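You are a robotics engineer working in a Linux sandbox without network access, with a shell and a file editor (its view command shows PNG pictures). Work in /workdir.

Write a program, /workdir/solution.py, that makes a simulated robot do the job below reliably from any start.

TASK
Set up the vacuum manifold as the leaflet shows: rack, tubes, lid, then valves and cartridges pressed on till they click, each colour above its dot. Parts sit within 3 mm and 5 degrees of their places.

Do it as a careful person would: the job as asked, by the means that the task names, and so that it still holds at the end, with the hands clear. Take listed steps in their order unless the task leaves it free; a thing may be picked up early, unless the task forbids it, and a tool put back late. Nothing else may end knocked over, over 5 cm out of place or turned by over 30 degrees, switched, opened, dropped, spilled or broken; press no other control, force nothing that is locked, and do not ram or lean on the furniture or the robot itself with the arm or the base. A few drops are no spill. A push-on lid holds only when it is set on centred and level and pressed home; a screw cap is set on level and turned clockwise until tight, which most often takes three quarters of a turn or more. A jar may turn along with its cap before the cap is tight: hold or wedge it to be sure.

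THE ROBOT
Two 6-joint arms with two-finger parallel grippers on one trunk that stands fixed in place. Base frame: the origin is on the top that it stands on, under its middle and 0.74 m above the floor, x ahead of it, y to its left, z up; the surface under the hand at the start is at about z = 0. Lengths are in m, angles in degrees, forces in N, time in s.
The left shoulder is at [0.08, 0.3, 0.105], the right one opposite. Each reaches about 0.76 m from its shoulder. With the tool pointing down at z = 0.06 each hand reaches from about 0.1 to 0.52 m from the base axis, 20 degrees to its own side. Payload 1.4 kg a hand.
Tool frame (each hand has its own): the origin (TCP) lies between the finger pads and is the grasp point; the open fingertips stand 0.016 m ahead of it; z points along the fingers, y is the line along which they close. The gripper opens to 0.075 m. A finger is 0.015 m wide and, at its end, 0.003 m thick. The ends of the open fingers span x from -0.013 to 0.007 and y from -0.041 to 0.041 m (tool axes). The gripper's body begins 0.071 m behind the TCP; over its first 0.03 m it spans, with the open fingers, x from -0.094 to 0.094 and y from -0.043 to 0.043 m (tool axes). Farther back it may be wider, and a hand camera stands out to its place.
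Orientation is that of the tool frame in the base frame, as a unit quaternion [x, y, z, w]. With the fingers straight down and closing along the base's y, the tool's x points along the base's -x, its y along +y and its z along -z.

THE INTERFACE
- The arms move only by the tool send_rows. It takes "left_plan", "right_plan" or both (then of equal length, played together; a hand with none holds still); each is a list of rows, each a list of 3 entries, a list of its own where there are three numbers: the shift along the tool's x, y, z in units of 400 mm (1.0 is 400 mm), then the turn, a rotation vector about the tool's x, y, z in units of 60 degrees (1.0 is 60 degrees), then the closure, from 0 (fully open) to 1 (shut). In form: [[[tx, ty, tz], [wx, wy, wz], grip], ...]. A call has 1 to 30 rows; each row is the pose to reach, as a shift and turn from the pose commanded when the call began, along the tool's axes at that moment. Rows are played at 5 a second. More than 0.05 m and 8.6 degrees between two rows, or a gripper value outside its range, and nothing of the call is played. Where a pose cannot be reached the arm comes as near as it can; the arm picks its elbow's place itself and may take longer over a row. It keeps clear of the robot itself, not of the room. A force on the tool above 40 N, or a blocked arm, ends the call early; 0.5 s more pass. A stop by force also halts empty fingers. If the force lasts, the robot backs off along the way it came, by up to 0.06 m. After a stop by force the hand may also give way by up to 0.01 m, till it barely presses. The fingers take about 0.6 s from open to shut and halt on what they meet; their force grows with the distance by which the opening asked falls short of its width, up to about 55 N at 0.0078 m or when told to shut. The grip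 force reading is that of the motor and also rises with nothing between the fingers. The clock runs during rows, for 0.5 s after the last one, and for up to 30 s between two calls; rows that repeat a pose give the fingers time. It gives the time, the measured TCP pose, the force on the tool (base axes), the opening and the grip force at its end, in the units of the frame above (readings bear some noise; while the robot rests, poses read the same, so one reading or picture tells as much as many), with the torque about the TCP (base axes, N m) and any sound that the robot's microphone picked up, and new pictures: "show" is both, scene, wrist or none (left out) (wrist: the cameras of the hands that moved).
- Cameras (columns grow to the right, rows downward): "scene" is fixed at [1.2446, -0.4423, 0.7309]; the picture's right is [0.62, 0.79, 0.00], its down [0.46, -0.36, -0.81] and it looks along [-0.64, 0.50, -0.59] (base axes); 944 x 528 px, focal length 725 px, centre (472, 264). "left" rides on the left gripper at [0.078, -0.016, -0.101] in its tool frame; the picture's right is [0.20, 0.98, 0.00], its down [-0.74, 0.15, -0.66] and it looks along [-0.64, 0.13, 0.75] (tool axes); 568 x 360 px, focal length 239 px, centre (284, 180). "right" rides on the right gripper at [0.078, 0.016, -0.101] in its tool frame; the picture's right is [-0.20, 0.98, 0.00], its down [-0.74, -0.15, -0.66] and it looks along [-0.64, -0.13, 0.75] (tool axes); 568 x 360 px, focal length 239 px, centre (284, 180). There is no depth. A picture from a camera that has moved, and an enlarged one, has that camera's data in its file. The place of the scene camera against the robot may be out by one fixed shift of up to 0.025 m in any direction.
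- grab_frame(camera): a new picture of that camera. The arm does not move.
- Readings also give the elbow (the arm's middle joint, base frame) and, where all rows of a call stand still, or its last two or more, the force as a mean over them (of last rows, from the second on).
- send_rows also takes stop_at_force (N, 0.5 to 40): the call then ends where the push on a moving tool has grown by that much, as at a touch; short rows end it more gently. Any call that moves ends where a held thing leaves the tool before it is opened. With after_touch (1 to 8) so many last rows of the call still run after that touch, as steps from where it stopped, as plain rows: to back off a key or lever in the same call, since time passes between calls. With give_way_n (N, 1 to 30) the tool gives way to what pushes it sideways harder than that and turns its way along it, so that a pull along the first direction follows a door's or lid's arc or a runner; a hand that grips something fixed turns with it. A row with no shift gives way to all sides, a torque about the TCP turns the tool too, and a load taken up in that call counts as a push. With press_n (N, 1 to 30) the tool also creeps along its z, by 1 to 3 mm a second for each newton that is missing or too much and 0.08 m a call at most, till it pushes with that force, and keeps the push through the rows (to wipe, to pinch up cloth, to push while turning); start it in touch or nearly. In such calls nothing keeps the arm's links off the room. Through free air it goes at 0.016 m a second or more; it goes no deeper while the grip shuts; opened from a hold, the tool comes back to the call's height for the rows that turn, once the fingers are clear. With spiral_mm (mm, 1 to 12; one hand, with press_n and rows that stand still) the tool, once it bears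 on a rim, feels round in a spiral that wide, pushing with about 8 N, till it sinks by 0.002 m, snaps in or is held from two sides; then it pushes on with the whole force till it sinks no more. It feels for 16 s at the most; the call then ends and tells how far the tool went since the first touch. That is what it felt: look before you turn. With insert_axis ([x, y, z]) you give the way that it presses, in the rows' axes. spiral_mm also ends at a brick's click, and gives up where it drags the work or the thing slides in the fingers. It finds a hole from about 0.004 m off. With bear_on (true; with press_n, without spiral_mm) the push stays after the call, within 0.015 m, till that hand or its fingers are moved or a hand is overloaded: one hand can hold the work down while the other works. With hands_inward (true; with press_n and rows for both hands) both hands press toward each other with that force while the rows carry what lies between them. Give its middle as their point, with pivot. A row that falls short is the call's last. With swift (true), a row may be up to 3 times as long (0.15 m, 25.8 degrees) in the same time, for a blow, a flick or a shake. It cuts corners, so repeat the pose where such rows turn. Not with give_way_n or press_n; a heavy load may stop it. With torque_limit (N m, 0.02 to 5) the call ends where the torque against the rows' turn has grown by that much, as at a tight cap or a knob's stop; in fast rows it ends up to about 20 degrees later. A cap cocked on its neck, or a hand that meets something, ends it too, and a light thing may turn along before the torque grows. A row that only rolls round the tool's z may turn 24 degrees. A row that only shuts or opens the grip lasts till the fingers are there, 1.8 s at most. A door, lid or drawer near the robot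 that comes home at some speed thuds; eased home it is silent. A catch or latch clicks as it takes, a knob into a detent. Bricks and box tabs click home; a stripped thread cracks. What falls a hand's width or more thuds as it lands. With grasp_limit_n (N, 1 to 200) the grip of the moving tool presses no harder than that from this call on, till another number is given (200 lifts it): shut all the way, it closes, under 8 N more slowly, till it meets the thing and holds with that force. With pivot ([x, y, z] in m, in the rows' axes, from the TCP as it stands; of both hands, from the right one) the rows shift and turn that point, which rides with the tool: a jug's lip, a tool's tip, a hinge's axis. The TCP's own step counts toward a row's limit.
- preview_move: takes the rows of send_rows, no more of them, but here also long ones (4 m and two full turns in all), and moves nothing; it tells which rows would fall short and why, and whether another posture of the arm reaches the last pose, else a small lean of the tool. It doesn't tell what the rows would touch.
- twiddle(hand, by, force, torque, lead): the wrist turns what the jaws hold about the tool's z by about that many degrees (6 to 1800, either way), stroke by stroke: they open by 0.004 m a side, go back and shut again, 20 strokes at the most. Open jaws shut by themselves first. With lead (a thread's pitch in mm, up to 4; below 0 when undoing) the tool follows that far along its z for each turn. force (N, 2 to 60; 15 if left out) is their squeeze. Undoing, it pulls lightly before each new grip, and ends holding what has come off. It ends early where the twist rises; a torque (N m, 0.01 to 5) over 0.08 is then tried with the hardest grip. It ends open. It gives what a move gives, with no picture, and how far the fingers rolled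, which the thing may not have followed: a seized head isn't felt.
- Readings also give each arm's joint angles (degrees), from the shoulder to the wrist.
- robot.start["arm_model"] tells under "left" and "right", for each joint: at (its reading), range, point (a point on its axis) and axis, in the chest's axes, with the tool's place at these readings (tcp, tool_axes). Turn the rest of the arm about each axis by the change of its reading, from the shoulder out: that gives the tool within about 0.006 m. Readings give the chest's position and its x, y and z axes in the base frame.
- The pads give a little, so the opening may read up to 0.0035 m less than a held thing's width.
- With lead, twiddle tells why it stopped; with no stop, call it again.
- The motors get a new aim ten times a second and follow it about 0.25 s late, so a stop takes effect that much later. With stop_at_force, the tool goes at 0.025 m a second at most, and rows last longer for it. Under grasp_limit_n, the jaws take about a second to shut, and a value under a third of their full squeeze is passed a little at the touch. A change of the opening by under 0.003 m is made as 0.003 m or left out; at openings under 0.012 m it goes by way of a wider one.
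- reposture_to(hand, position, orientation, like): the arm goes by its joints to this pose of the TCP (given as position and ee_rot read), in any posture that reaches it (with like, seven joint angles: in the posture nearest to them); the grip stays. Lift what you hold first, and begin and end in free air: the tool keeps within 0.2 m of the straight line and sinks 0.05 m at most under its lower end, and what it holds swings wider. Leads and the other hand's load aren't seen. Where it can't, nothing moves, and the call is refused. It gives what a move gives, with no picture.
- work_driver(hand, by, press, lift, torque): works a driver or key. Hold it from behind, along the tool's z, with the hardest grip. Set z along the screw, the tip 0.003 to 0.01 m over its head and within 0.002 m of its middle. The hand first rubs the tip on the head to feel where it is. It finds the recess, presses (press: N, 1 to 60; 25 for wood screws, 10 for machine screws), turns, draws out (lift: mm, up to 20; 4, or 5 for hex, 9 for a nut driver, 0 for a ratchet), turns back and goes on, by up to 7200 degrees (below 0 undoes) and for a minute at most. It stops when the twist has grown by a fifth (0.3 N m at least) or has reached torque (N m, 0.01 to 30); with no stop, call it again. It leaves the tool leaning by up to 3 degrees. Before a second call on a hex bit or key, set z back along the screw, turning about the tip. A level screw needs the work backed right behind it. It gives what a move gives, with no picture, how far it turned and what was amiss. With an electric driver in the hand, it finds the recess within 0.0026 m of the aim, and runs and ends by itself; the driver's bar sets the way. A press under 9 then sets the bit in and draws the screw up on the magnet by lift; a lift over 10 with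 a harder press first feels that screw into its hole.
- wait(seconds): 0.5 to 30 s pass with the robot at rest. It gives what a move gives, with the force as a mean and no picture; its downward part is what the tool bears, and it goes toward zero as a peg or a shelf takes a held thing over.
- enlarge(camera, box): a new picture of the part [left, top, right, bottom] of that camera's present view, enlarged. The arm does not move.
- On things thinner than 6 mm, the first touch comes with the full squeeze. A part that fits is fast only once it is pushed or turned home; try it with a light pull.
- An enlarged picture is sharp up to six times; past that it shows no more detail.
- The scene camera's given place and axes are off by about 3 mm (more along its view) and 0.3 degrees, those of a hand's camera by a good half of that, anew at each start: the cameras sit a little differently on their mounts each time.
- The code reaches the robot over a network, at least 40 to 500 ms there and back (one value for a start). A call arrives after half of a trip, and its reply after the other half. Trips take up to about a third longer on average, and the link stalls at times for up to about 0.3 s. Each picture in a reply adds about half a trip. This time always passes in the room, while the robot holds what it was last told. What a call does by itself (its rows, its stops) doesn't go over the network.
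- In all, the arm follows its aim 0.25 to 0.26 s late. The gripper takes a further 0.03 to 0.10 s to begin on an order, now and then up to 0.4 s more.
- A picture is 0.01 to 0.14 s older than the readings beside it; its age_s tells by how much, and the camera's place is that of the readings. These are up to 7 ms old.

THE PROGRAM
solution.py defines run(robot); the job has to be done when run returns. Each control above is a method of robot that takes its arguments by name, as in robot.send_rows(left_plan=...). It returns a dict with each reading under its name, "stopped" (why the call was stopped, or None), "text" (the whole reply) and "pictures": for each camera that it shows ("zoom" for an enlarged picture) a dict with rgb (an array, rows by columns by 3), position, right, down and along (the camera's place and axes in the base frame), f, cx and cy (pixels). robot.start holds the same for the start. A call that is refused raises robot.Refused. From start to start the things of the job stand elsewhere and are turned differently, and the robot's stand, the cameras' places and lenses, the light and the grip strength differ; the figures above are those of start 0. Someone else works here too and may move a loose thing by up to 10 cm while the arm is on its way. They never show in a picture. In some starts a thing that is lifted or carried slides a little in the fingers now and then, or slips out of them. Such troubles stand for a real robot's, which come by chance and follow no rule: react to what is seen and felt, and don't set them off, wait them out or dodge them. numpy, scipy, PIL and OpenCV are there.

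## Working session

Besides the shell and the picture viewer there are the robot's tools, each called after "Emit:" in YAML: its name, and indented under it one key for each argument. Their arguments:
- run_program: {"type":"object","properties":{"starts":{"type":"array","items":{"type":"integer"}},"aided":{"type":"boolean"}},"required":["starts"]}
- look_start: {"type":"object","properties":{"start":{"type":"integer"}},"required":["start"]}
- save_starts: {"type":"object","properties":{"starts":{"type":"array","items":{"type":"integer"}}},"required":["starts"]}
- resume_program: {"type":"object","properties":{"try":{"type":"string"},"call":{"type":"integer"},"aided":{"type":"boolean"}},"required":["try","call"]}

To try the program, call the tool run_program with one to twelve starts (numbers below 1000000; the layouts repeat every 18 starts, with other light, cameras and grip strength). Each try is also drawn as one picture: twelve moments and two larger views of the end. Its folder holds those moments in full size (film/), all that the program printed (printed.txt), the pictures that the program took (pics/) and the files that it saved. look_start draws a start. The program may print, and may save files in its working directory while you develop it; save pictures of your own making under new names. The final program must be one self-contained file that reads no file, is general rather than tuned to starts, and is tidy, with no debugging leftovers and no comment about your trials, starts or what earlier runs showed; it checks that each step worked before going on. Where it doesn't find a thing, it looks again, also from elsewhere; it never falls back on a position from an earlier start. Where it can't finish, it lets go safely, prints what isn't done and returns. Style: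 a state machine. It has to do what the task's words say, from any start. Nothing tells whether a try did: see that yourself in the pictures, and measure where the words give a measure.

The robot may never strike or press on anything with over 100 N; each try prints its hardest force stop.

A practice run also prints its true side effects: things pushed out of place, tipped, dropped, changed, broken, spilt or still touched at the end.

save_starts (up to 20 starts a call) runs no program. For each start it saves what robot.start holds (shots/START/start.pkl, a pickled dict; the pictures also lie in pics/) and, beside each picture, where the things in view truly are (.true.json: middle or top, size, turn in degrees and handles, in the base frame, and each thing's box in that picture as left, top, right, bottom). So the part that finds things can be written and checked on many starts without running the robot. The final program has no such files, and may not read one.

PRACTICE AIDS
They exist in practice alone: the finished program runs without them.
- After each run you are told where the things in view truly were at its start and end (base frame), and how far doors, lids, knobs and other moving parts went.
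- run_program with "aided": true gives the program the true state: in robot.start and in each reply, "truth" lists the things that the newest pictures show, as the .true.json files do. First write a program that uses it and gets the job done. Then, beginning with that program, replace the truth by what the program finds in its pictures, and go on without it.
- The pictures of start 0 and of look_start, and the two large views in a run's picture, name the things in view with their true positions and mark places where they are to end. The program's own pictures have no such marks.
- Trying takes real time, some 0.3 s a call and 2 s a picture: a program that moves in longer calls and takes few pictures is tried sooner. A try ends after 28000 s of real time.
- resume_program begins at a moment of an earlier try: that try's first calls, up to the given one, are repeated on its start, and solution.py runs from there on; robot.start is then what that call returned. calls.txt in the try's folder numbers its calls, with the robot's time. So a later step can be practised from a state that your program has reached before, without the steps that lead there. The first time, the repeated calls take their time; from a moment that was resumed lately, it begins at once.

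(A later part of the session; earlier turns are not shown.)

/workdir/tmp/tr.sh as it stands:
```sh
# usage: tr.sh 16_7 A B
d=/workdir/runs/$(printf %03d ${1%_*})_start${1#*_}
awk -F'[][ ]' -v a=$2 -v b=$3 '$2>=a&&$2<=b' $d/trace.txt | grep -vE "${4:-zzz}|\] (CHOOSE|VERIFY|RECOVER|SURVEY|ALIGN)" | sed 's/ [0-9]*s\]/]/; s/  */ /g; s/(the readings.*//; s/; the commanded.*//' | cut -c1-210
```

```bash
cd /workdir/tmp; grep -n "" ../runs/025_start84/trace.txt | wc -l; tail -5 ../runs/025_start84/trace.txt | cut -c1-200; cat ../runs/025_start84/printed.txt | tail -30 | cut -c1-200; grep -n "SETBACK\|Setback\|DROP" ../runs/025_start84/trace.txt | cut -c1-200
```

```text
391
[726 1919s] SEARCH   
[726 1919s] !! The tank can't be found.
[726 1919s] LEAVE   
[730 1944s] !! Not in place: lid, red cartridge, green cartridge, blue cartridge
[730 1944s] END ['lid', 'rack', 'red tube', 'yellow tube', 'green tube', 'blue tube', 'yellow cartridge', 'red valve', 'yellow valve', 'green valve', 'blue valve'] real 3469 cpu 505
Setback: the right arm stopped (staged): the held thing left the tool
Setback: the left arm stopped (staged): the held thing left the tool
Setback: the left arm stopped (staged): the held thing left the tool
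Setback: the right arm stopped (staged): the held thing left the tool
Setback: the fingers don't get to the green cartridge
The tank can't be found.
Not in place: lid, red cartridge, green cartridge, blue cartridge
25:[58 146s] STAGED DROP rack row 17 of 26
26:[58 146s] !! Setback: the right arm stopped (staged): the held thing left the tool
164:[307 761s] STAGED DROP lid row 12 of 17
165:[307 761s] !! Setback: the left arm stopped (staged): the held thing left the tool
177:[324 811s] STAGED DROP lid row 19 of 29
178:[324 811s] !! Setback: the left arm stopped (staged): the held thing left the tool
300:[537 1319s] STAGED DROP red cartridge row 14 of 20
301:[537 1319s] !! Setback: the right arm stopped (staged): the held thing left the tool
352:[622 1570s] !! Setback: the fingers don't get to the green cartridge
```

```bash
cd /workdir; cat src/70_arms.py
```

```text
# ---------------------------------------------------------------------------------------------
# Driving the arms
# ---------------------------------------------------------------------------------------------

WIDEST = 75 * MM
MASS = {"rack": 0.12, "lid": 0.18}


class Setback(Exception):
    """A step didn't work out."""


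class Stopped(Setback):
    """The robot stopped a move of an arm."""

    def __init__(self, arm, reason):
        super().__init__(f"the {arm.hand} arm {reason}")
        self.arm = arm


def between(first, second, count):
    """Poses that lead evenly from one pose to another."""
    return first @ nudge(np.linspace(0, 1, count + 1)[1:, None] * twist_of(inverse(first) @ second))


class Arm:
    """One arm.  Its joints are soft and they stick, so each is commanded ahead of where it is to be: by
    what friction takes, which is learnt as the arm moves, and by what a load or a wanted push takes."""

    FRICTION = np.array([0.27, 0.45, 0.3, 0.45, 0.5, 0.4]) * DEG
    FRICTION_BY_LOAD = np.array([0.0, 0.083, 0.08, 0.25, 0.25, 0.25]) * DEG
    SAG = np.array([0.0, 0.2, 0.15, 0.0, 0.0, 0.0]) * DEG
    EASED = 0.6
    CHOICES = np.array(list(itertools.product((False, True), repeat=6)))

    def __init__(self, robot, world, hand):
        self.robot, self.world, self.hand = robot, world, hand
        self.linkage, self.frame = world.arms[hand], world.hands[hand]
        self.command, self.command_known, self.closure = self.linkage.read, False, 0.0
        self.leads, self.clicked, self.trail = np.zeros((3, 6)), False, None

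    def tool(self):
        return self.frame.pose()

    def opening(self):
        return self.world.openings[self.hand]

    def held(self):
        return self.world.held_by(self.hand)

    def note(self, reply):
        self.world.take_reading(reply)
        sounds = re.findall("snap|click|pop", str(reply.get("heard")))
        self.clicked = sounds[-1] != "pop" if sounds else self.clicked
        if reply["stopped"] or "out of reach" in reply["text"]:
            self.command, self.command_known = self.linkage.read, False
            raise Stopped(self, reply["stopped"] or "fell short of a pose")

    def fix_command(self):
        """Rows count from the commanded pose, which no reading tells; this sets it outright.
        Where the robot won't have that, the measured pose has to do for now."""
        joints = np.clip(self.linkage.read - self.SAG, JOINT_LOW + DEG, JOINT_HIGH - DEG)
        pose = tool_pose(self.hand, joints)
        try:
            self.note(self.robot.reposture_to(hand=self.hand, position=pose[:3, 3].tolist(),
                                              orientation=Rotation.from_matrix(pose[:3, :3]).as_quat().tolist()))
            self.command, self.command_known = joints, True
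        except self.robot.Refused:
            self.command = self.linkage.read

    def send(self, commands, **options):
        """Plays commanded postures, a row each, with more rows put in where a step is too long."""
        if not self.command_known:
            self.fix_command()
        steps, ahead = [self.command], list(np.clip(commands, JOINT_LOW, JOINT_HIGH)[::-1])
        while ahead:
            step = twist_of(inverse(tool_pose(self.hand, steps[-1])) @ tool_pose(self.hand, ahead[-1]))
            if max(norm(step[:3]) / 0.046, norm(step[3:]) / (8 * DEG)) > (3 if options.get("swift") else 1):
                ahead.append((steps[-1] + ahead[-1]) / 2)
            else:
                steps.append(ahead.pop())
        for part in np.array_split(steps[1:], (len(steps) + 28) // 30):
            twists = twist_of(inverse(tool_pose(self.hand, self.command)) @ tool_pose(self.hand, part))
            rows = [[(twist[:3] / 0.4).tolist(), (twist[3:] / (60 * DEG)).tolist(), self.closure] for twist in twists]
            reply = self.robot.send_rows(**{self.hand + "_plan": rows}, **options)
            self.command = part[-1]
            self.note(reply)

    def centred(self, readings, push=np.zeros(3)):
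        """The commands that hold readings without any help from friction, and friction's hold either way."""
        held, tools, twists = self.held(), tool_pose(self.hand, readings), joint_twists(self.hand, readings)
        torques = force_torques(twists, tools[..., :3, 3], push)
        if held:
            lifting = 9.81 * MASS.get(held.kind, 0) * UP
            torques = force_torques(twists, carry(tools @ held.local, held.centre), push + lifting)
        friction = self.FRICTION + self.FRICTION_BY_LOAD * np.abs(weight_torques(self.hand, readings) - torques)
        return readings - self.SAG + torques / STIFFNESS, friction

    def follow(self, postures, free_air=True):
        """Moves through true postures, a row each.  In free air the strain is then eased, so that nothing creeps."""
        if (joint_margin(postures) < -2 * DEG).any():
            raise Setback(f"a pose is out of the {self.hand} arm's reach")
        linkage, start, each = self.linkage, self.linkage.read, np.arange(6)
        readings = start + linkage.reading_for(postures) - linkage.reading_for(linkage.joints())
        (commands, frictions), way, turned = self.centred(readings), np.zeros(6, int), start
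        strain = np.clip(self.command - self.centred(start)[0], -self.EASED * frictions[0], self.EASED * frictions[0])
        for k, friction in enumerate(frictions):
            ahead = readings[min(k + 2, len(readings) - 1)] if not k else readings[k]
            way = np.where(np.abs(ahead - turned) > 0.05 * DEG, np.sign(ahead - turned).astype(int), way)
            turned = np.where(way * (readings[k] - turned) > 0, readings[k], turned)
            lead = np.where(way, way * friction + self.leads[way, each], strain)
            commands[k] += lead
        self.trail = np.vstack([linkage.joints(), postures])
        eased = commands[-1] - (1 - self.EASED) * lead * np.abs(way)
        self.send(np.vstack([commands, commands[-1], commands[-1], eased] if free_air else [commands, commands[-1]]))
        if free_air:
            self.leads[way, each] += 0.5 * np.abs(way) * np.clip(readings[-1] - linkage.read, -0.5 * DEG, 0.5 * DEG)
            self.leads = np.clip(self.leads, -1.5 * DEG, 1.5 * DEG)

    def travel_to(self, goal):
        """Goes to a true posture on a free path."""
        if joint_margin(goal) < 0:
            raise Setback(f"a pose is out of the {self.hand} arm's reach")
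        path = find_path(self.world, self.hand, goal)
        if path is None:
            raise Setback(f"the {self.hand} arm has no free path")
        postures, stride = [], 0.03 if self.held() else 0.04
        for start, end in itertools.pairwise([self.linkage.joints()] + path):
            share = np.linspace(0, 1, int(travel(start, end) / stride) + 4)[1:, None]
            postures += list(start + (end - start) * (share - np.sin(2 * np.pi * share) / 8))
        self.follow(np.array(postures))

    def glide(self, *tools, stride=8 * MM, free_air=True):
        """Moves the tool on straight lines through poses."""
        legs = [between(first, second, int(norm(second[:3, 3] - first[:3, 3]) / stride) + 1)
                for first, second in itertools.pairwise((self.tool(),) + tools)]
        self.follow(self.world.joints_for(self.hand, np.concatenate(legs)), free_air)

    def settle(self, tool, point, tolerance, tries=5):
        """Brings the tool to a pose in free air, with as few joints as will do.  The tolerance is that of
        the place of a point (in the tool's frame) and of the turn.  Gives the miss as a share of it."""
        for left in range(tries, -1, -1):
            axes, joints = shift(*carry(tool, point)), self.linkage.joints()
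            miss = twist_of(inverse(axes) @ tool @ inverse(self.tool()) @ axes) / tolerance
            if norm(miss) < 1 or not left:
                return norm(miss)
            twists = adjoint(inverse(axes)) @ joint_twists(self.hand, joints)
            effects = twists / tolerance[:, None] * self.CHOICES[:, None]
            moves = np.linalg.pinv(effects) @ miss
            slips = 0.05 * DEG + np.minimum(0.08 * np.abs(moves), 0.15 * DEG)
            scatter = norm(norm(np.swapaxes(effects, 1, 2)) * slips)
            costs = np.hypot(norm((effects @ moves[..., None])[..., 0] - miss), scatter)
            self.follow(joints + moves[1 + costs[1:].argmin()] * np.array([[0.6], [1.0]]))

    def press(self, force):
        """Gives a short, firm push straight down, while every joint stays where it is."""
        forces = np.append(np.arange(0, min(force, 20), 4.5), force)
        readings = np.tile(self.linkage.read, (len(forces), 1))
        commands, frictions = self.centred(readings, -forces[:, None] * UP)
        commands += np.clip(commands - commands[0], -frictions, frictions)
        self.send(np.vstack([commands[1], commands[1:], commands[-2::-1]]), swift=True)

    def set_opening(self, opening, **options):
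        self.closure = float(np.clip(1 - opening / WIDEST, 0, 1))
        self.send([self.command] * 2, **options)

    def feel_around(self, tool, axes, radius, twist):
        """Circles outward around a pose, and twists to and fro about the upright through some axes' origin."""
        share, centre = np.linspace(0.2, 1, 16), shift(*axes[:3, 3])
        angle, out = 5 * np.pi * share, radius * share
        circle = flat(out * np.cos(angle), out * np.sin(angle), 0.0, twist * share * np.sin(1.4 * angle))
        self.follow(self.world.joints_for(self.hand, centre @ circle @ inverse(centre) @ tool), free_air=False)

    def back_off(self):
        """Goes a little way back along the last move."""
        trail = self.trail[travel(self.trail, self.linkage.joints()).argmin()::-1]
        self.follow(trail[:1 + np.count_nonzero(np.cumsum(travel(trail[:-1], trail[1:])) < 0.08)], free_air=False)

    def let_go(self, opening, way):
        """Takes the strain off the joints, opens the fingers and draws back."""
        self.send([self.centred(self.linkage.read)[0]])
        self.set_opening(opening)
        self.glide(shift(*way) @ self.tool())
```

```bash
cd /workdir/tmp; sh tr.sh 25_84 590 680 | cut -c1-190
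```

```text
[591] look 2.5s left hand [-0.8 -0.6 -0.1] 
[591] GRASP yellow cartridge@bench [175.9 201.9 8.4] l87.6 y-88.2 left slant 82 at [-11.2 0. 25.6] open 34 cost 1.4 q [-51. -11. 141. 56. -2. 37.] 
[591] settle 0.9 in 0
[592] settle 0.4 in 0
[594] CARRY w 14.3 
[600] look 1.7s left hand [ 0.2 -0.1 -0.3] inhand [ 0. 0.1 -1.7 -0. -0. -0.1];
[602] settle 0.3 in 1
[605] look 1.4s left hand [0.2 0.3 0.3] inhand [ 0. 0. -0. -0. -0.1 -0.1];
[605] settle 0.8 in 0
[605] SET_ON off [-0.1 0.4 14.9 0. -0.1 0. ] 
[606] PRESS off [ 2. -0.3 7. 0.3 -1.4 0. ] 
[607] send_rows TEXT ['heard: snap'] None
[607] press 25.0 height 0.1
[607] RELEASE off [ 0.5 1.8 0.1 0. -0.4 0. ] 
[613] look 5.8s left hand [-1.4 -2. -0.1] 
[613] REACH green cartridge 
[615] send_rows TEXT ['heard: pop'] None
[617] look 5.2s left hand [ 0.8 0. -0.4] LOST red cartridge;
[617] PUSH_OUT green cartridge@bench [275.2 42.7 16.9] l87.9 y177.8 left stroke [-126. -0. 0.] cost 7.2 
[619] settle 0.9 in 2
[622] settle 9.9 in 2
[622] !! Setback: the fingers don't get to the green cartridge
[622] INSPECT 
[627] look 3.7s left hand [-0. 0. -0.] 
[627] SEARCH 
[636] look 5.6s left hand [ 0.5 0.3 -0.1] LOST tank; LOST lid;
[636] SEARCH 
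[645] look 9.8s left hand [0. 0. 0.] 
[645] SEARCH 
[657] look 12.1s left hand [-0. -0. 0.] 
[657] SEARCH 
[665] look 12.3s left hand [-0.3 -0.6 0.7] 
[665] SEARCH 
[676] look 9.2s left hand [ 0. 0. -0.] 
[676] SEARCH 
```

```bash
cd /workdir/runs/025_start84; sed -n 603,626p calls.txt | cut -c1-250; ls pics | tail -50 | tr '\n' ' '; ls snap | tr '\n' ' '; cat ../../dev/wrap.py
```

```text
603 1525.5 s grab_frame
604 1525.7 s enlarge
605 1525.8 s enlarge
606 1529.1 s send_rows
607 1531.9 s send_rows
608 1532.7 s send_rows
609 1533.9 s send_rows
610 1536.3 s send_rows
611 1536.4 s grab_frame
612 1536.5 s enlarge
613 1536.7 s enlarge
614 1550.2 s send_rows
615 1556.2 s send_rows
616 1556.2 s grab_frame
617 1556.3 s enlarge
618 1563.2 s send_rows
619 1564.8 s send_rows
620 1567.2 s send_rows
621 1568.8 s send_rows
622 1570.3 s send_rows
623 1574.9 s send_rows
624 1579.3 s send_rows
625 1585.5 s send_rows
626 1585.6 s enlarge
733_scene.json 733_scene.png 734_left.json 734_left.png 735_right.json 735_right.png 736_zoom.json 736_zoom.png 737_zoom.json 737_zoom.png 741_scene.json 741_scene.png 742_left.json 742_left.png 743_right.json 743_right.png 744_zoom.json 744_zoom.png 745_zoom.json 745_zoom.png 752_scene.json 752_scene.png 753_left.json 753_left.png 754_right.json 754_right.png 755_zoom.json 755_zoom.png 756_zoom.json 756_zoom.png 765_scene.json 765_scene.png 766_left.json 766_left.png 767_right.json 767_right.png 768_zoom.json 768_zoom.png 769_zoom.json 769_zoom.png 773_scene.json 773_scene.png 774_left.json 774_left.png 775_right.json 775_right.png 776_zoom.json 776_zoom.png 777_zoom.json 777_zoom.png end.pkl o102.pkl o111.pkl o118.pkl o126.pkl o136.pkl o140.pkl o15.pkl o150.pkl o155.pkl o163.pkl o172.pkl o177.pkl o188.pkl o194.pkl o205.pkl o210.pkl o221.pkl o227.pkl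 o23.pkl o240.pkl o245.pkl o254.pkl o258.pkl o268.pkl o273.pkl o283.pkl o287.pkl o29.pkl o295.pkl o299.pkl o315.pkl o319.pkl o334.pkl o342.pkl o348.pkl o35.pkl o353.pkl o363.pkl o371.pkl o383.pkl o389.pkl o402.pkl o410.pkl o420.pkl o423.pkl o431.pkl o437.pkl o44.pkl o445.pkl o449.pkl o458.pkl o464.pkl o472.pkl o476.pkl o486.pkl o49.pkl o491.pkl o5.pkl o500.pkl o508.pkl o513.pkl o521.pkl o532.pkl o546.pkl o550.pkl o556.pkl o566.pkl o573.pkl o580.pkl o591.pkl o600.pkl o605.pkl o613.pkl o617.pkl o627.pkl o636.pkl o645.pkl o657.pkl o66.pkl o665.pkl o676.pkl o686.pkl o694.pkl o70.pkl o705.pkl o718.pkl o726.pkl o78.pkl o88.pkl o9.pkl o92.pkl o99.pkl s0.pkl s102.pkl s106.pkl s111.pkl s118.pkl s122.pkl s124.pkl s130.pkl s136.pkl s140.pkl s144.pkl s145.pkl s15.pkl s158.pkl s166.pkl s169.pkl s172.pkl s177.pkl s181.pkl s183.pkl s196.pkl s199.pkl s202.pkl s205.pkl s210.pkl s214.pkl s216.pkl s229.pkl s23.pkl s234.pkl s237.pkl s240.pkl s245.pkl s249.pkl s250.pkl s259.pkl s262.pkl s265.pkl s268.pkl s273.pkl s277.pkl s278.pkl s287.pkl s289.pkl s29.pkl s292.pkl s295.pkl s299.pkl s305.pkl s307.pkl s315.pkl s319.pkl s322.pkl s324.pkl s334.pkl s342.pkl s348.pkl s35.pkl s353.pkl s357.pkl s358.pkl s373.pkl s377.pkl s380.pkl s383.pkl s389.pkl s395.pkl s397.pkl s412.pkl s413.pkl s414.pkl s417.pkl s420.pkl s423.pkl s427.pkl s428.pkl s437.pkl s438.pkl s439.pkl s44.pkl s442.pkl s445.pkl s449.pkl s452.pkl s454.pkl s464.pkl s465.pkl s466.pkl s469.pkl s472.pkl s476.pkl s479.pkl s481.pkl s49.pkl s492.pkl s493.pkl s494.pkl s497.pkl s500.pkl s508.pkl s513.pkl s516.pkl s519.pkl s525.pkl s532.pkl s535.pkl s537.pkl s546.pkl s550.pkl s556.pkl s56.pkl s563.pkl s566.pkl s573.pkl s577.pkl s578.pkl s58.pkl s584.pkl s591.pkl s594.pkl s596.pkl s605.pkl s606.pkl s607.pkl s610.pkl s613.pkl s617.pkl s622.pkl s627.pkl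 s636.pkl s645.pkl s657.pkl s66.pkl s665.pkl s676.pkl s686.pkl s694.pkl s70.pkl s705.pkl s718.pkl s726.pkl s74.pkl s76.pkl s82.pkl s88.pkl s9.pkl s92.pkl s95.pkl s99.pkl import os; os.environ['OPENBLAS_NUM_THREADS']='1'
import pickle,time,traceback,sys
from rec import Rec
import sol
from sol import *
cv2.setNumThreads(1)
np.set_printoptions(precision=1,suppress=True,linewidth=200)
class Pk(pickle.Pickler):
    def persistent_id(s,o): return 'robot' if isinstance(o,Rec) else None
    def reducer_override(s,o):
        if isinstance(o,Aspects): return Aspects,([],o.centre,o.reach)
        return NotImplemented
class Un(pickle.Unpickler):
    robot=None
    def persistent_load(s,k): return s.robot
def dump(o,f):
    with open(f,'wb') as g: Pk(g).dump(o)
def load(f,robot=None,fresh=True):
    u=Un(open(f,'rb')); u.robot=robot; o=u.load()
    w=o[0].world if isinstance(o[0],Job) else o[0]
    if isinstance(o[0],Job) and not hasattr(o[0],"misses"): o[0].misses=collections.defaultdict(list)
    if fresh:
        for t in w.everything:
            t.solids=SHAPES[t.kind](t.colour); t.aspects=Aspects([(t,np.eye(4),t.solids)],t.centre,t.reach); t.corners=t.skin[ConvexHull(t.skin).vertices]
        if w.rack.fitted: w.tank.regroup()
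    return o
def show(t):
    P=t.pose(); p=t.parent; return '%s@%s %s l%.1f y%.1f'%(t.name,getattr(p,'name','hand' if t.world.in_hand(t) else 'bench'),t.middle()*1000,lean_of(P)/DEG,(np.arctan2(P[1,2],P[0,2]) if t.colour else yaw_of(P))/DEG)
def tw(M): return twist_of(M)/spread(1,1)
class Stop(BaseException): pass
def main(robot,resume=None,stop=None,limit=3600,setbacks=6,setup=None):
    r=Rec(robot); os.makedirs('snap',exist_ok=True); t0=time.time(); n0=0
    sol.print=lambda *a:(r.say('!!',*a),print(*a))
    if resume: job,name=load(f'/workdir/runs/{resume[0]}/snap/s{resume[1]}.pkl',r)
    else: job=Job(r); name='survey'
    if resume and len(resume)>2: name=resume[2]
    if setup: setup(job)
    w=job.world
    ov=Eyes.view
    def view(s,c,p):
        v=ov(s,c,p); v.src=(c,{k:(cv2.imencode('.png',np.asarray(x),[cv2.IMWRITE_PNG_COMPRESSION,1])[1] if k=='rgb' else x) for k,x in p.items()},PAINT_RGB[1]/np.median(s.bench_colours[c] or [PAINT_RGB[1]],0)); return v
    Eyes.view=view
    ob=sol.observe
    def observe(w,views,sought=(),*a):
        dump((w,[v.src for v in views],list(sought),*a),f'snap/o{r.n}.pkl'); t=time.process_time()
        before={t:(t.known,t.middle(),t.local) for t in w.everything}; hands={h:w.hands[h].pose() for h in SIDES}
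        out=ob(w,views,sought,*a); s=''
        for th,(k,m,l) in before.items():
            if k and not th.known: s+=' LOST '+th.name+';'
            elif th.known and w.in_hand(th): s+=' inhand %s;'%tw(th.local@inverse(l))
            elif th.known and (not k or norm(th.middle()-m)>0.003) and r.n>14: s+=' '+show(th)+';'
        h=job.arm.hand if job.arm else 'left'
        r.say('  look %.1fs'%(time.process_time()-t),h,'hand',(w.hands[h].pose()-hands[h])[:3,3]*1000,s); return out
    sol.observe=observe
    os_=Arm.settle
    def settle(s,*a,**k):
        n=r.n; m=os_(s,*a,**k); r.say('  settle %.1f in %d'%(m,r.n-n)); return m
    Arm.settle=settle
    op=Arm.press
    def press(s,F,*a):
        op(s,F,*a); r.say('  press',F,'height %.1f'%(job.height_over_seat()*1000))
    Arm.press=press
    def wrapstate(nm,f):
        def g(self):
            if not os.path.exists(f'snap/s{r.n}.pkl'): dump((job,nm),f'snap/s{r.n}.pkl')
            th=job.thing; s=''
            if th and nm in('insert','set_on','press','release','back_out'): s='off %s'%tw(inverse(job.seat_pose())@th.pose())
            if th and nm=='grasp':
                G=inverse(job.stance.pose)@job.stance.tool; s='%s %s slant %.0f at %s open %.0f cost %.1f q %s'%(show(th),job.arm.hand,np.arctan2(-G[2,0],-G[2,2])/DEG,G[:3,3]*1000,job.stance.opening*1000,job.stance.cost,(w.joints_for(job.arm.hand,job.stance.tool)/DEG).round())
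            if nm=='push_out': s='%s %s stroke %s cost %.1f'%(show(th),job.arm.hand,job.stance.stroke*1000,job.stance.cost)
            if nm=='carry': s='w %.1f'%(job.arm.opening()*1000)
            r.say(nm.upper(),th.name if th and nm=='reach' else '',s,'(real %.0f cpu %.0f)'%(time.time()-t0,time.process_time()) if nm=='choose' else '')
            if (stop and stop(job,nm)) or time.time()-t0>limit or (nm=='recover' and job.count('dev',t0)>setbacks) or os.path.exists('/workdir/STOP'): raise Stop()
            return f(self)
        return g
    names=list(vars(Job)); 
    for nm in names[names.index('survey'):names.index('leave')+1]: setattr(Job,nm,wrapstate(nm,getattr(Job,nm)))
    try: job.run(getattr(job,name))
    except Stop: r.say('stopped by dev')
    except Exception: r.say(traceback.format_exc()); print('CRASH')
    r.say('END',[t.name for t in w.everything if t.fitted],'real %.0f cpu %.0f'%(time.time()-t0,time.process_time()))
    dump((job,'end'),'snap/end.pkl')
```

```bash
cd /workdir; cat src/60_plan.py
```

```text
# ---------------------------------------------------------------------------------------------
# Free space and paths
# ---------------------------------------------------------------------------------------------

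def probe(solids, spacings_mm, margin_mm=None):
    """Points on solids, each with the distance that it has to keep; by default that grows from the fingertip."""
    points = np.vstack([skin_points([solid], spacing * MM) for solid, spacing in zip(solids, spacings_mm)])
    margins = np.full(len(points), margin_mm * MM) if margin_mm else 0.8 * MM + 0.035 * norm(points - 18 * MM * UP)
    return points.astype(np.float32), margins.astype(np.float32)


FINGER_PROBES = {side: probe(solids, (5, 11, 14)) for side, solids in FINGER_SHAPES.items()}
HAND_PROBES = {hand: probe(solids, (17, 19, 11)) for hand, solids in HAND_SHAPES.items()}
CAMERA_PROBE = probe(CAMERA_SHAPE, (12,), 5)
LINK_PROBES = {k: probe(LINK_SHAPES[k], itertools.repeat(32), 10) for k in (2, 3)}
GRAZE = -2 * MM
ROOMY = 16 * MM


def joint_margin(joints):
    """Distance to the nearest end of a joint's range, or to a stretched elbow; negative out of reach."""
    to_ends = np.minimum(joints - JOINT_LOW, JOINT_HIGH - joints).min(-1)
    return np.nan_to_num(np.minimum(to_ends, 0.4 * (joints[..., 2] - STRETCHED)), nan=-1.0)


class Room:
    """Distances to a set of shapes: coarse ones from a lattice, and exact ones where it matters.
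    With some leeway, the tapering ends of the fingers may brush against the shapes."""

    CELL, FAR = 10 * MM, 50 * MM
    LOW, HIGH = np.array([-0.35, -0.8, -0.05]), np.array([1.1, 0.8, 0.75])

    def __init__(self, world, shapes, leeway=0.0):
        self.world, self.leeway = world, leeway
        self.shapes = shapes + [world.arm_shapes(hand)[0] for hand in SIDES]
        axes = [np.arange(low, high, self.CELL) for low, high in zip(self.LOW, self.HIGH)]
        self.field = np.tile(np.minimum(axes[2], self.FAR).astype(np.float32), (len(axes[0]), len(axes[1]), 1))
        for _, pose, solids in self.shapes:
            for solid in (solid for solid in solids if solid.hard):
                corners = carry(pose, solid.corners)
                ends = zip(corners.min(0) - self.FAR, corners.max(0) + self.FAR)
                window = tuple(slice(*np.searchsorted(axis, end)) for axis, end in zip(axes, ends))
                points = np.stack(grid(*[axis[part] for axis, part in zip(axes, window)]), -1)
                block = self.field[window]
                np.minimum(block, solid.distance(carry(inverse(pose), points)).reshape(block.shape), out=block)

    def least_gap(self, probes, enough):
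        """For each pose of the probes, each given as (poses, points, margins): the least room to spare."""
        least, slack = np.full(len(probes[0][0]), enough), 0.87 * self.CELL
        for poses, points, margins in probes:
            alive = np.flatnonzero(least > 3 * GRAZE)
            for part in np.array_split(alive, len(alive) * len(points) // 200000 + 1):
                placed = carry(poses[part].astype(np.float32), points)
                cells = (placed / self.CELL + np.float32(0.5 - self.LOW / self.CELL)).astype(np.int32)
                cells = np.ravel_multi_index(np.moveaxis(cells, -1, 0), self.field.shape, "clip")
                gaps = self.field.flat[cells] - margins
                bound = least[part] = np.minimum(least[part], gaps.min(1) + slack)
                row, column = np.nonzero((gaps - slack < bound[:, None]) & (bound[:, None] > 3 * GRAZE))
                if len(row):
                    exact = distances(self.shapes, placed[row, column], enough + margins.max())
                    np.minimum.at(least, part[row], exact - margins[column])
        return least

    def clearance(self, hand, joints, opening, enough, held=None):
        """The room that an arm has to spare at each of some postures; exact up to `enough`."""
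        links = self.world.arms[hand].links(joints)
        tool = links[-1] @ self.world.hands[hand].local
        probes = [(tool @ self.world.cameras[hand].local, *CAMERA_PROBE), (tool, *HAND_PROBES[hand])]
        for side, (points, margins) in FINGER_PROBES.items():
            brushing = np.minimum(self.leeway, np.abs(points[:, 1]) / 2)
            probes.append((tool @ shift(y=side * opening / 2), points, margins - brushing))
        probes += [(links[k], *points) for k, points in LINK_PROBES.items()]
        if held:
            probes.append((tool @ held.local, held.skin, 0.03 * norm(carry(held.local, held.skin))))
        gaps, folded = self.least_gap(probes, enough), joints[:, 2] + joints[:, 3] > np.pi
        for poses, points, _ in probes[:2]:
            on_upper_arm = carry(inverse(links[1][folded]) @ poses[folded], thinned(points, 40))
            gaps[folded] = np.minimum(gaps[folded], LINK_SHAPES[1][0].distance(on_upper_arm).min(1) - 8 * MM)
        return gaps


def travel(first, second):
    """About how far an arm's parts move between postures."""
    return norm((second - first) * (0.5, 0.5, 0.4, 0.25, 0.2, 0.12))


def find_path(world, hand, goal):
    """Postures that lead from the present one to a goal, straight in the joints; None if there are none."""
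    held, opening = world.held_by(hand), world.openings[hand]
    room = Room(world, world.obstacles(held) + world.arm_shapes(other(hand)))
    ends = np.array([world.arms[hand].joints(), goal])
    at_ends = room.clearance(hand, ends, opening, ROOMY, held)

    def free(joints):
        needed = (at_ends + 0.1 * travel(ends, joints[:, None])).min(1)
        return room.clearance(hand, joints, opening, ROOMY, held) > np.minimum(needed, ROOMY) - 1.5 * MM

    def passable(first, second):
        return free(np.linspace(first, second, int(travel(first, second) / (8 * MM)) + 2)).all()

    if passable(*ends):
        return [goal]
    tools = world.tool_at(hand, ends)
    back, up = grid((0, 0.05, 0.12), (0.02, 0.06, 0.12, 0.2))
    offsets = up[:, None, None] * UP - back[:, None, None] * unit((tools[:, :3, 3] - SHOULDER[hand]) * (1, 1, 0))
    raised = world.joints_for(hand, shift(*np.moveaxis(offsets, -1, 0)) @ tools).reshape(-1, 6)
    drawn = ends[0] + RANDOM.integers(3, size=(90, 1)) / 2 * (ends[1] - ends[0])
    detours = RANDOM.normal((0, -20, 0, -5, 0, 0), (15, 15, 20, 25, 20, 20), drawn.shape) * DEG
    vias = np.vstack([raised, drawn + detours * RANDOM.uniform(0.2, 1.3, (90, 1))])
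    vias = vias[joint_margin(vias) > 3 * DEG]
    nodes = np.vstack([ends, vias[free(vias)]])
    lengths, checked = travel(nodes[:, None], nodes) + 0.08, set()
    while len(checked) < 400:
        before = dijkstra(lengths, indices=1, return_predecessors=True)[1]
        if before[0] < 0:
            break
        route = [0]
        while route[-1] != 1:
            route.append(before[route[-1]])
        for leg in itertools.pairwise(route):
            if leg not in checked and not passable(*nodes[list(leg)]):
                lengths[leg] = lengths[leg[::-1]] = np.inf
            checked.add(leg)
        if np.isfinite(lengths[route[:-1], route[1:]]).all():
            return list(nodes[route[1:]])
    return None


# ---------------------------------------------------------------------------------------------
# Grasps
# ---------------------------------------------------------------------------------------------

STIFFNESS = np.array([80.0, 80.0, 80.0, 10.0, 10.0, 10.0])
PUSH_FITS = ("valve", "cartridge")
FULL_PUSH = 26.0
ENTRY = {"rack": 126 * MM, "tube": 120 * MM, "lid": 42 * MM, "valve": 22 * MM, "cartridge": 22 * MM}
LIFT = 52 * MM
STAND_OFF = 45 * MM
REGRASP_COST = 2.0

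Grips = collections.namedtuple("Grips", "tools widths costs")
Stance = collections.namedtuple("Stance", "hand pose tool width opening way lift cost stroke")


def risk(clearance):
    return 2 * np.exp(-np.maximum(clearance, 2 * GRAZE) / (1.5 * MM))


def untwisted(thing, pose):
    """The pose with a round part's turn about its own axis, which means nothing, set by a rule."""
    if not thing.colour:
        return pose
    heading, lean = np.arctan2(pose[1, 2], pose[0, 2]), lean_of(pose)
    spin = -heading * np.sign(np.cos(lean)) if np.sin(lean) < 0.5 else 0.0
    return flat(*pose[:3, 3], heading) @ turn(1, lean) @ turn(2, spin)


def spins_of(thing, pose):
    """The turns about its own axis that leave a thing as it is."""
    if not thing.colour:
        return np.array([0.0, np.pi])[:2 if thing.kind == "rack" else 1]
    if np.sin(lean_of(pose)) < 0.5:
        return np.arange(0, 360, 10) * DEG
    return np.add.outer((0, 180), (0, -6, 6, -11, 11, -17, 17, -25, 25)).ravel() * DEG


def tipped_over(thing):
    return lean_of(thing.pose()) > (150 if thing.colour else 25) * DEG


def grip_spots(thing):
    """Where a thing can be held: frames with z outward and y across it, and for each a width and a cost.
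    What has tipped over can also be held by the edge of a plate."""
    spots = {  # heading, place along the heading, height, width, cost
        "rack": [(0, 0, 84, 12, 0), (0, 0, 91, 12, 0), (90, 0, 84, 16, 0.2), (90, 0, 91, 16, 0.2),
                 (0, -78, 57.5, 36, 6)],
        "lid": [(heading, x, 46.5, 28, cost)
                for heading in (0, 180) for x, cost in ((0, 0), (-20, 0.4), (-40, 0.8), (-72, 6))],
        "tube": [(0, 0, 93, 16, 0), (0, 0, 84, 16, 0), (0, 0, 55, 16, 0.5)],
        "valve": [(0, 0, 20, 16, 0), (0, 0, 24, 16, 0.2), (0, 0, 1.2, 4.4, 2)],
        "cartridge": [(0, 0, 26, 15.5, 0), (0, 0, 42, 15.5, 0.1), (0, 0, 56, 15.5, 0.3), (0, 0, 1.2, 4.4, 1)],
    }[thing.kind]
    spots = [(np.eye(4), *spot) for spot in spots]
    plates = {  # level, side, how far out from the middle, thickness
        "rack": [(2, 1, 29, 4), (57.5, 1, 12, 5)], "lid": [(30.8, 1, 41, 12.5), (30.8, -1, 41, 12.5)]}
    for level, side, out, thickness in plates.get(thing.kind, []) if tipped_over(thing) else []:
        spots += [(shift(z=level * MM) @ turn(0, side * 90 * DEG), heading, x, out, thickness, 1 - x / 50)
                  for heading in (0, 180) for x in (0, -44)]
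    frames, heading, along, height, widths, costs = (np.array(column) for column in zip(*spots))
    return frames @ turn(2, heading * DEG) @ shift(along * MM, 0, height * MM), widths * MM, costs


def grips_on(world, hand, thing):
    """Poses of the tool in a thing's frame at which the pads, and nothing else, touch it."""
    slants = (0, 20, 35, 42, 48, 54, 60, 67, 75, 82, 90)
    if thing.colour:
        slants += (105, 120, 135, 160, 180, -20, -40, -60, -90, -120)
    frames, widths, costs = grip_spots(thing)
    spot, slant, depth = grid(np.arange(len(frames)), slants, (5, 11, 13))
    tools = frames[spot] @ turn(1, np.pi - slant * DEG) @ shift(2 * MM, 0, -depth * MM)
    width, cost, aloft = widths[spot], costs[spot], shift(z=1.0)
    shape, placed = [(thing, aloft, thing.solids)], aloft @ tools
    fits = distances(shape, carry(placed @ shift(y=width / 2 + 2 * MM), FINGER_PROBES[1][0])).min(1) > 1.2 * MM
    fits &= distances(shape, carry(placed, HAND_PROBES[hand][0])).min(1) > 6 * MM
    fits &= distances(shape, carry(placed @ world.cameras[hand].local, CAMERA_PROBE[0])).min(1) > 8 * MM
    return Grips(tools[fits], width[fits], (cost + np.interp(depth, (5, 11, 13), (0, 0.2, 0.6)))[fits])


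class Stances:
    """The ways in which a hand can hold a thing at some poses, come and go; each with a cost."""

    def __init__(self, room, hand, poses, spins, grips, lifts, spare, push=0.0, gaps_mm=(9, 5.5, 3)):
        self.room, self.hand, self.poses, self.grips, self.spare = room, hand, poses, grips, spare
        pose, grip, spin = grid(np.arange(len(poses)), np.arange(len(grips.tools)), spins)
        tool = poses[pose] @ turn(2, spin) @ grips.tools[grip]
        joints, lift = room.world.joints_for(hand, tool), np.broadcast_to(lifts, len(poses))[pose]
        margin = np.minimum(joint_margin(joints), joint_margin(room.world.joints_for(hand, shift(z=lift) @ tool)))
        awkwardness = np.exp(-margin / (10 * DEG)) + 2 * tool[:, 2, 1] ** 2 + 0.1 * norm(joints[:, 4:]) ** 2
        cost = grips.costs[grip] / 2 + awkwardness
        if push:
            give = force_torques(joint_twists(hand, joints), tool[:, :3, 3], -push * UP) / STIFFNESS
            margin, cost = np.minimum(margin, joint_margin(joints + give) + spare), cost + 2 * np.abs(give[:, 4])
        self.columns = dict(pose=pose, grip=grip, spin=spin, tool=tool, joints=joints, lift=lift, cost=cost,
                            width=grips.widths[grip], stroke=np.zeros((len(cost), 3)))
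        self.keep((margin > spare) & (tool[:, 2, 2] < 0.1))
        self.keep(self.gap_at(np.zeros(3), self["width"] + 4 * MM, 0.0) > GRAZE)
        self.keep(self.gap_at(self["lift"][:, None] / 2 * UP, self["width"] + 8 * MM, 0.0) > GRAZE)
        self.choose_openings(np.array(gaps_mm) * MM)
        self.choose_ways()

    def __getitem__(self, name):
        return self.columns[name]

    def keep(self, rows):
        self.columns = {name: column[rows] for name, column in self.columns.items()}

    def gap_at(self, offset, opening, enough, rows=slice(None)):
        """The room to spare with the tools shifted; very little where that is out of reach."""
        joints = self.room.world.joints_for(self.hand, shift(*offset.T) @ self["tool"][rows])
        gaps, reached = np.full(len(joints), -1.0), joint_margin(joints) > self.spare / 2
        gaps[reached] = self.room.clearance(self.hand, joints[reached], opening[reached], enough)
        return gaps

    def choose_openings(self, gaps):
        risks = np.array([risk(self.gap_at(4 * MM * UP, self["width"] + 2 * gap, 4 * MM)) + risk(gap) for gap in gaps])
        self.columns.update(opening=self["width"] + 2 * gaps[risks.argmin(0)], cost=self["cost"] + risks.min(0))

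    def choose_ways(self):
        """The open hand comes and goes from above or, where that is tight or a finger is underneath,
        more along its fingers."""
        way, least = np.zeros((len(self["cost"]), 3)), np.full(len(self["cost"]), -1.0)
        for along in (0.0, 0.5, 0.9):
            rows = np.flatnonzero(least < 2.9 * MM)
            share = np.maximum(along, np.abs(self["tool"][rows, 2, 1:2]) > 0.6)
            offset = STAND_OFF * unit((1 - share) * UP - share * self["tool"][rows, :3, 2])
            opening = self["opening"][rows]
            gaps = np.min([self.gap_at(part * offset, opening, 3 * MM, rows) for part in (0.3, 0.65, 1)], 0)
            better = gaps > least[rows]
            way[rows[better]], least[rows[better]] = offset[better], gaps[better]
        self.columns.update(way=way, cost=self["cost"] + risk(least) - risk(3 * MM))
        self.keep(least > GRAZE)

    def add_strokes(self, room, strokes, costs):
        """Before it goes, the hand makes a stroke along each pose's x, through a room that lacks what it pushes.
        The fingers may go on brushing against something, but not run into it."""
        self.room = room
        self.columns.update(stroke=(strokes[:, None] * self.poses[:, :3, 0])[self["pose"]],
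                            cost=self["cost"] + costs[self["pose"]])
        self.keep(np.argsort(self["cost"])[:1500])
        offsets = [part * self["stroke"] for part in np.linspace(0, 1, 12)]
        offsets += [self["stroke"] + part * self["way"] for part in (0.5, 1)]
        gaps = np.array([self.gap_at(offset, self["opening"], 4 * MM) for offset in offsets])
        gaps = gaps.min(0) - np.clip(gaps[0], 2 * GRAZE, 0)
        self["cost"][:] += risk(gaps)
        self.keep(gaps > GRAZE)

    def least_by(self, name, extra=0.0):
        """The least cost for each pose or for each grip."""
        out = np.full(len(self.poses if name == "pose" else self.grips.tools), np.inf)
        np.minimum.at(out, self[name], self["cost"] + extra)
        return out

    def best(self, extra=0.0):
        """The cheapest stance, in a list that is empty if there is none."""
        costs, names = self["cost"] + extra, ("tool", "width", "opening", "way", "lift", "stroke")
        return [Stance(self.hand, self.poses[self["pose"][k]] @ turn(2, self["spin"][k]), cost=costs[k],
                       **{name: self[name][k] for name in names})
                for k in np.argsort(costs)[:1] if np.isfinite(costs[k])]


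def cheapest(stances):
    return min(stances, key=lambda stance: stance.cost, default=None)


class Errand:
    """How to get a thing to its seat.  Where no one grip serves at both ends, the thing is laid down
    on the bench between, and taken anew by either hand."""

    SPARE = 6 * DEG

    def __init__(self, world, thing):
        self.world, self.thing, self.tipped_over = world, thing, tipped_over(thing)
        self.grips = {hand: grips_on(world, hand, thing) for hand in SIDES}
        self.seating = {hand: self.at_seat(hand, self.grips[hand], self.SPARE).least_by("grip") for hand in SIDES}

    def at_seat(self, hand, grips, spare):
        """Stances at the seat.  What goes down into the tank may be let go a little above it, and the fingers
        need room to follow a push fit a little beyond it."""
        thing = self.thing
        holder, seat = seat_on(self.world, thing)
        seat = untwisted(thing, holder.pose() @ seat)
        beyond = 3.3 * spare / self.SPARE * (thing.kind in PUSH_FITS)
        drops = np.array([0, 6, 12, 20, 30, 42] if thing.kind in ("rack", "tube") else [-beyond]) * MM
        room = Room(self.world, self.world.obstacles(thing) + [(thing, seat, thing.solids)])
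        stances = Stances(room, hand, shift(z=drops) @ seat, spins_of(thing, seat), grips, ENTRY[thing.kind] - drops,
                          spare, FULL_PUSH * (thing.kind in PUSH_FITS))
        view_from_below = np.maximum(stances["tool"][:, 2, 2] + 0.5, 0) * (thing.kind in PUSH_FITS)
        stances["cost"][:] += 50 * (drops - drops[0])[stances["pose"]] + 1.2 * view_from_below
        return stances

    def resting_poses(self, room):
        """Free places on the bench.  The lid may also lie across the tank, where a hand can take it from low down.
        What has to be turned over may be let go when it is only partly turned."""
        thing, count = self.thing, 3000
        poses = flat(*RANDOM.uniform((0.1, -0.28), (0.6, 0.36), (count, 2)).T, 0.0,
                     RANDOM.uniform(-np.pi, np.pi, count))
        poses = poses @ turn(1, STEADY_LEANS[thing.kind][1] if thing.colour else 0.0)
        if self.tipped_over:
            leans = {"rack": TIPPED_OVER["rack"], "lid": (-22 * DEG, 22 * DEG)}.get(thing.kind, (27 * DEG,))
            poses[::3] = poses[::3] @ turn(1 if thing.colour else 0, RANDOM.choice(leans, count // 3))
        poses[:, 2, 3] -= carry(poses, thing.corners)[..., 2].min(1)
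        outline = carry(poses, thing.corners)
        standing = room.field[:, :, np.searchsorted(np.arange(room.LOW[2], 1, room.CELL), 0.005):][..., :12] < 6 * MM
        open_bench = ndimage.distance_transform_edt(~standing.any(2), room.CELL)
        spots = carry(poses, thinned(thing.skin, 80))[..., :2]
        free = open_bench[tuple(np.moveaxis(np.rint((spots - room.LOW[:2]) / room.CELL).astype(int), -1, 0))].min(1)
        around, from_edge, most = (45 * MM, 80 * MM, 150) if thing.colour else (22 * MM, 20 * MM, 400)
        poses = poses[(free > around) & (outline[..., 1].min(1) > WORK_AREA[0, 1] + from_edge)][:most]
        if thing.kind == "lid" and self.world.tank.known:
            x, way, yaw = grid((-0.03, 0.0, 0.03), (-1, 1), np.arange(70, 111, 10) * DEG)
            poses = np.concatenate([poses, self.world.tank.pose() @ flat(x, 0.0, TANK_RIM - LID_SEAT, way * yaw)])
        return poses

    def rests(self):
        """Resting poses, the cost from each of them to the seat, and that from each grip by way of them."""
        room = Room(self.world, self.world.obstacles(self.thing))
        poses = self.resting_poses(room)
        stances = {hand: self.at_rest(room, hand, poses, self.grips[hand], self.SPARE) for hand in SIDES}
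        fall_risk = 12 * poses[:, 2, 3] + 5 * np.maximum(WORK_AREA[0, 1] + 0.2 - poses[:, 1, 3], 0)
        onward = self.seating
        for _ in range(3):
            values = np.min([s.least_by("pose", onward[hand][s["grip"]]) for hand, s in stances.items()], 0)
            values += REGRASP_COST + fall_risk
            onward = {hand: np.minimum(self.seating[hand], s.least_by("grip", values[s["pose"]]))
                      for hand, s in stances.items()}
        return poses, values, onward

    def at_rest(self, room, hand, poses, grips, spare):
        spins = (0.0,) if self.thing.kind == "lid" else (0.0, np.pi)
        return Stances(room, hand, poses, spins, grips, LIFT / 2, spare, gaps_mm=(9,))

    def pick_up(self, aversion, leeway):
        """The stance for taking the thing where it is, or None.  `aversion` gives an extra cost for stances;
        with `leeway`, the fingers may brush against what is around, and close a little off centre.
        A lid that lies on its back rocks up as they close on its edge."""
        thing, pose = self.thing, untwisted(self.thing, self.thing.pose())
        room, lowest = Room(self.world, self.world.obstacles(), leeway), carry(pose, thing.skin)[:, 2].min()
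        lift = max(TANK_RIM + 12 * MM - lowest, LIFT / 2) if over_tank(self.world.tank, thing.middle()) else LIFT
        poses = pose @ shift(y=np.array([0, -1.4, 1.4] if leeway else [0]) * MM)
        if thing.kind == "lid" and lean_of(pose) > 160 * DEG:
            side, tilt = grid((-1, 1), np.array([15, 19, 23]) * DEG)
            edges = shift(0, side * 44 * MM, 31 * MM)
            poses = pose @ edges @ turn(0, -side * tilt) @ inverse(edges)
        stances = [Stances(room, hand, poses, spins_of(thing, pose), self.grips[hand], lift, self.SPARE)
                   for hand in SIDES]

        def best(onward):
            return cheapest(stance for s in stances
                            for stance in s.best(onward[s.hand][s["grip"]] + 0.5 * (s["pose"] > 0) + aversion(s)))

        direct = best(self.seating)
        return direct if direct and direct.cost < REGRASP_COST + 1.2 else best(self.rests[2])

    def push_out(self, aversion, leeway):
        """The stance for pushing the thing, with the fingers nearly shut, to where it is easy to take; or None."""
        thing, world, pose = self.thing, self.world, untwisted(self.thing, self.thing.pose())
        room, around = Room(world, world.obstacles(), leeway), Room(world, world.obstacles(thing))
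        skin, strokes = carry(pose, thing.skin), np.arange(0, 0.25, 0.01)
        lines = flat(*thing.middle()[:2], skin[:, 2].min(), yaw_of(world.stand.pose()) + np.arange(0, 360, 15) * DEG)
        ends = lines[:, None] @ shift(strokes) @ inverse(lines)[:, None] @ pose
        gaps = distances(around.shapes, carry(ends, thing.skin) + 3 * MM * UP).min(-1)
        free = np.logical_and.accumulate((gaps > min(gaps[0, 0], 0) + GRAZE) & in_work_area(ends[..., :3, 3]), 1)
        stances = [self.at_rest(around, hand, ends[free], self.grips[hand], self.SPARE) for hand in SIDES]
        costs = np.full(free.shape, np.inf)
        costs[free] = np.min([s.least_by("pose", self.rests[2][s.hand][s["grip"]]) for s in stances], 0)
        costs = np.maximum(costs[:, 2:], costs[:, :-2]) + 8 * strokes[2:] + REGRASP_COST
        seen = carry(inverse(lines), skin)
        rears = np.where(np.abs(seen[..., 1]) < 8 * MM, seen[..., 0], 0).min(1)
        line, back, side, up = grid(np.flatnonzero(np.isfinite(costs).any(1)), (0.011, 0.022),
                                    np.linspace(-0.007, 0.007, 5), (0.004, 0.011))
        starts = lines[line] @ shift(rears[line] - back, side, up)
        slant, roll = grid(np.array([-20, 0, 25, 45]) * DEG, np.array([0, -11, 11, -25, 25]) * DEG)
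        forks = Grips(turn(1, np.pi - slant) @ turn(0, roll) @ shift(2 * MM, 0, -18 * MM), 0 * slant, 0 * slant)
        spins, lengths, found = np.arange(0, 360, 30) * DEG, strokes[2:][costs.argmin(1)][line] + back - 5 * MM, []
        for hand, gap_mm in itertools.product(SIDES, (3, 0.5)[:1 + (leeway > 0)]):
            stances = Stances(room, hand, starts, spins, forks, LIFT, self.SPARE, gaps_mm=(gap_mm,))
            stances.add_strokes(around, lengths, costs.min(1)[line] + 80 * (np.abs(side) + up))
            found += stances.best(aversion(stances))
        return cheapest(found)

    def first_move(self, misses, failures, inspections):
        """The stance for taking the thing or, if that is risky, for pushing it out.  It is unlike the stances that
        missed, varies the more after each failure, and may be the tighter the more often the thing was inspected."""
        def aversion(stances):
            missed = [self.world.joints_for(miss.hand, miss.tool) for miss in misses if miss.hand == stances.hand]
            alike = sum(np.exp(-(travel(joints, stances["joints"]) / 0.15) ** 2) for joints in missed)
            return 2.5 * np.nan_to_num(alike) + min(0.3 * failures, 1) * RANDOM.random(len(stances["cost"]))

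        leeway = min(inspections + 1, 6) // 2 * 1.5 * MM
        stance = self.pick_up(aversion, leeway)
        if not stance or stance.cost + len(misses) > 7:
            push = self.push_out(aversion, leeway)
            stance = push if push and (not stance or push.cost < stance.cost + len(misses)) else stance
        return stance if stance and stance.cost < 9 + 7 * inspections else None

    def put_down(self, hand, seat_open=True):
        """With the thing in a hand: the next stance or None, and whether that is at the seat."""
        thing, world = self.thing, self.world
        grip = Grips(inverse(thing.local)[None], np.array([world.openings[hand] + 1.5 * MM]), np.zeros(1))
        direct = cheapest(self.at_seat(hand, grip, self.SPARE / 2).best()) if seat_open else None
        if direct and direct.cost < REGRASP_COST + 1.2:
            return direct, True
        poses, values, _ = self.rests
        rise, rest = grid(np.array([0, 3, 8]) * MM, np.arange(len(poses)))
        room = Room(world, world.obstacles(thing))
        stances = self.at_rest(room, hand, shift(z=rise) @ poses[rest], grip, self.SPARE / 2)
        aside = cheapest(stances.best((np.minimum(values, 50)[rest] + 300 * rise)[stances["pose"]]))
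        return (direct, True) if direct and (not aside or direct.cost < aside.cost + 1) else (aside, False)
```

```bash
cd /workdir/tmp; cat ob.py | head -60; python3 ob.py 25_84:613,617 2>&1 | tail -5
```

```text
import sys; sys.path.insert(0,'/workdir/dev')
from util import *
import wrap as W
def rundir(run): return sorted(glob.glob(f'/workdir/runs/{run.split("_")[0].zfill(3)}_start{run.split("_")[1]}'))[0]
def get(run,n):
    w,src,sought,*a=W.load(f'{rundir(run)}/snap/o{n}.pkl')
    views=[View(c,dict(p,rgb=cv2.imdecode(p['rgb'],1)),b) for c,p,b in src]
    w.args=a
    return w,views,sought
def model(w,v,width=420):
    k=v.size[0]/width; c,r=np.arange(width)*k,np.arange(int(v.size[1]/k))*k
    h=Hits(w.shapes(v.camera),v.pose[:3,3],v.rays(np.stack(grid(c,r),-1)))
    return np.ascontiguousarray(np.clip(h.colours(),0,255).reshape(len(c),len(r),3).transpose(1,0,2)[...,::-1].astype(np.uint8))
def verbose():
    oc=Finder.candidates
    def cand(self,th,*a):
        c=oc(self,th,*a); print(' cand',th.name,*['%.2f %s %.0f;'%(m,(carry(P,th.centre)*1000).round(),lean_of(P)/DEG) for m,_,P in c[:4]]); return c
    Finder.candidates=cand
if __name__=='__main__':
    ims=[]; flags=[a for a in sys.argv[1:] if a[0]=='-']
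    if '-v' in flags: verbose()
    for a in sys.argv[1:]:
        if a[0]=='-': continue
        run,ns=a.split(':')
        for n in ns.split(','):
            w,views,sought=get(run,n); before={t:(t.known,t.middle(),t.local) for t in w.everything}; t0=time.time()
            if '-p' in flags: w.aim(views)
            else: print('found',[t.name for t in observe(w,views,sought,*w.args)],'sure',{t.name:round(t.sureness) for t in w.everything if t.sureness})
            print(run,n,'%.1fs'%(time.time()-t0),[('LOST '+t.name) if not t.known else W.show(t)+(' %s'%W.tw(t.local@inverse(l)) if w.in_hand(t) else '') for t,(k,m,l) in before.items() if (k or t.known) and (k!=t.known or norm(t.middle()-m)>.003 or w.in_hand(t) or t in sought)])
            if '-q' in flags: continue
            for v in views:
                ims.append(draw(w,v,600/v.size[0]))
                if '-m' in flags: ims.append(model(w,v,600))
    if ims: mont(ims,'/workdir/tmp/m.png',2 if '-m' in flags else 3)
found ['yellow cartridge'] sure {'tank': 156, 'lid': 166, 'yellow valve': 201, 'green valve': 167, 'blue valve': 173}
25_84 613 6.0s ['yellow cartridge@yellow valve [ 603.2 -140.4  200.1] l0.0 y-93.9']
found ['green cartridge'] sure {'tank': 156, 'lid': 166, 'yellow valve': 201, 'green valve': 167, 'blue valve': 173}
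25_84 617 7.4s ['LOST red cartridge', 'green cartridge@bench [275.2  42.7  16.9] l87.9 y177.8']
```

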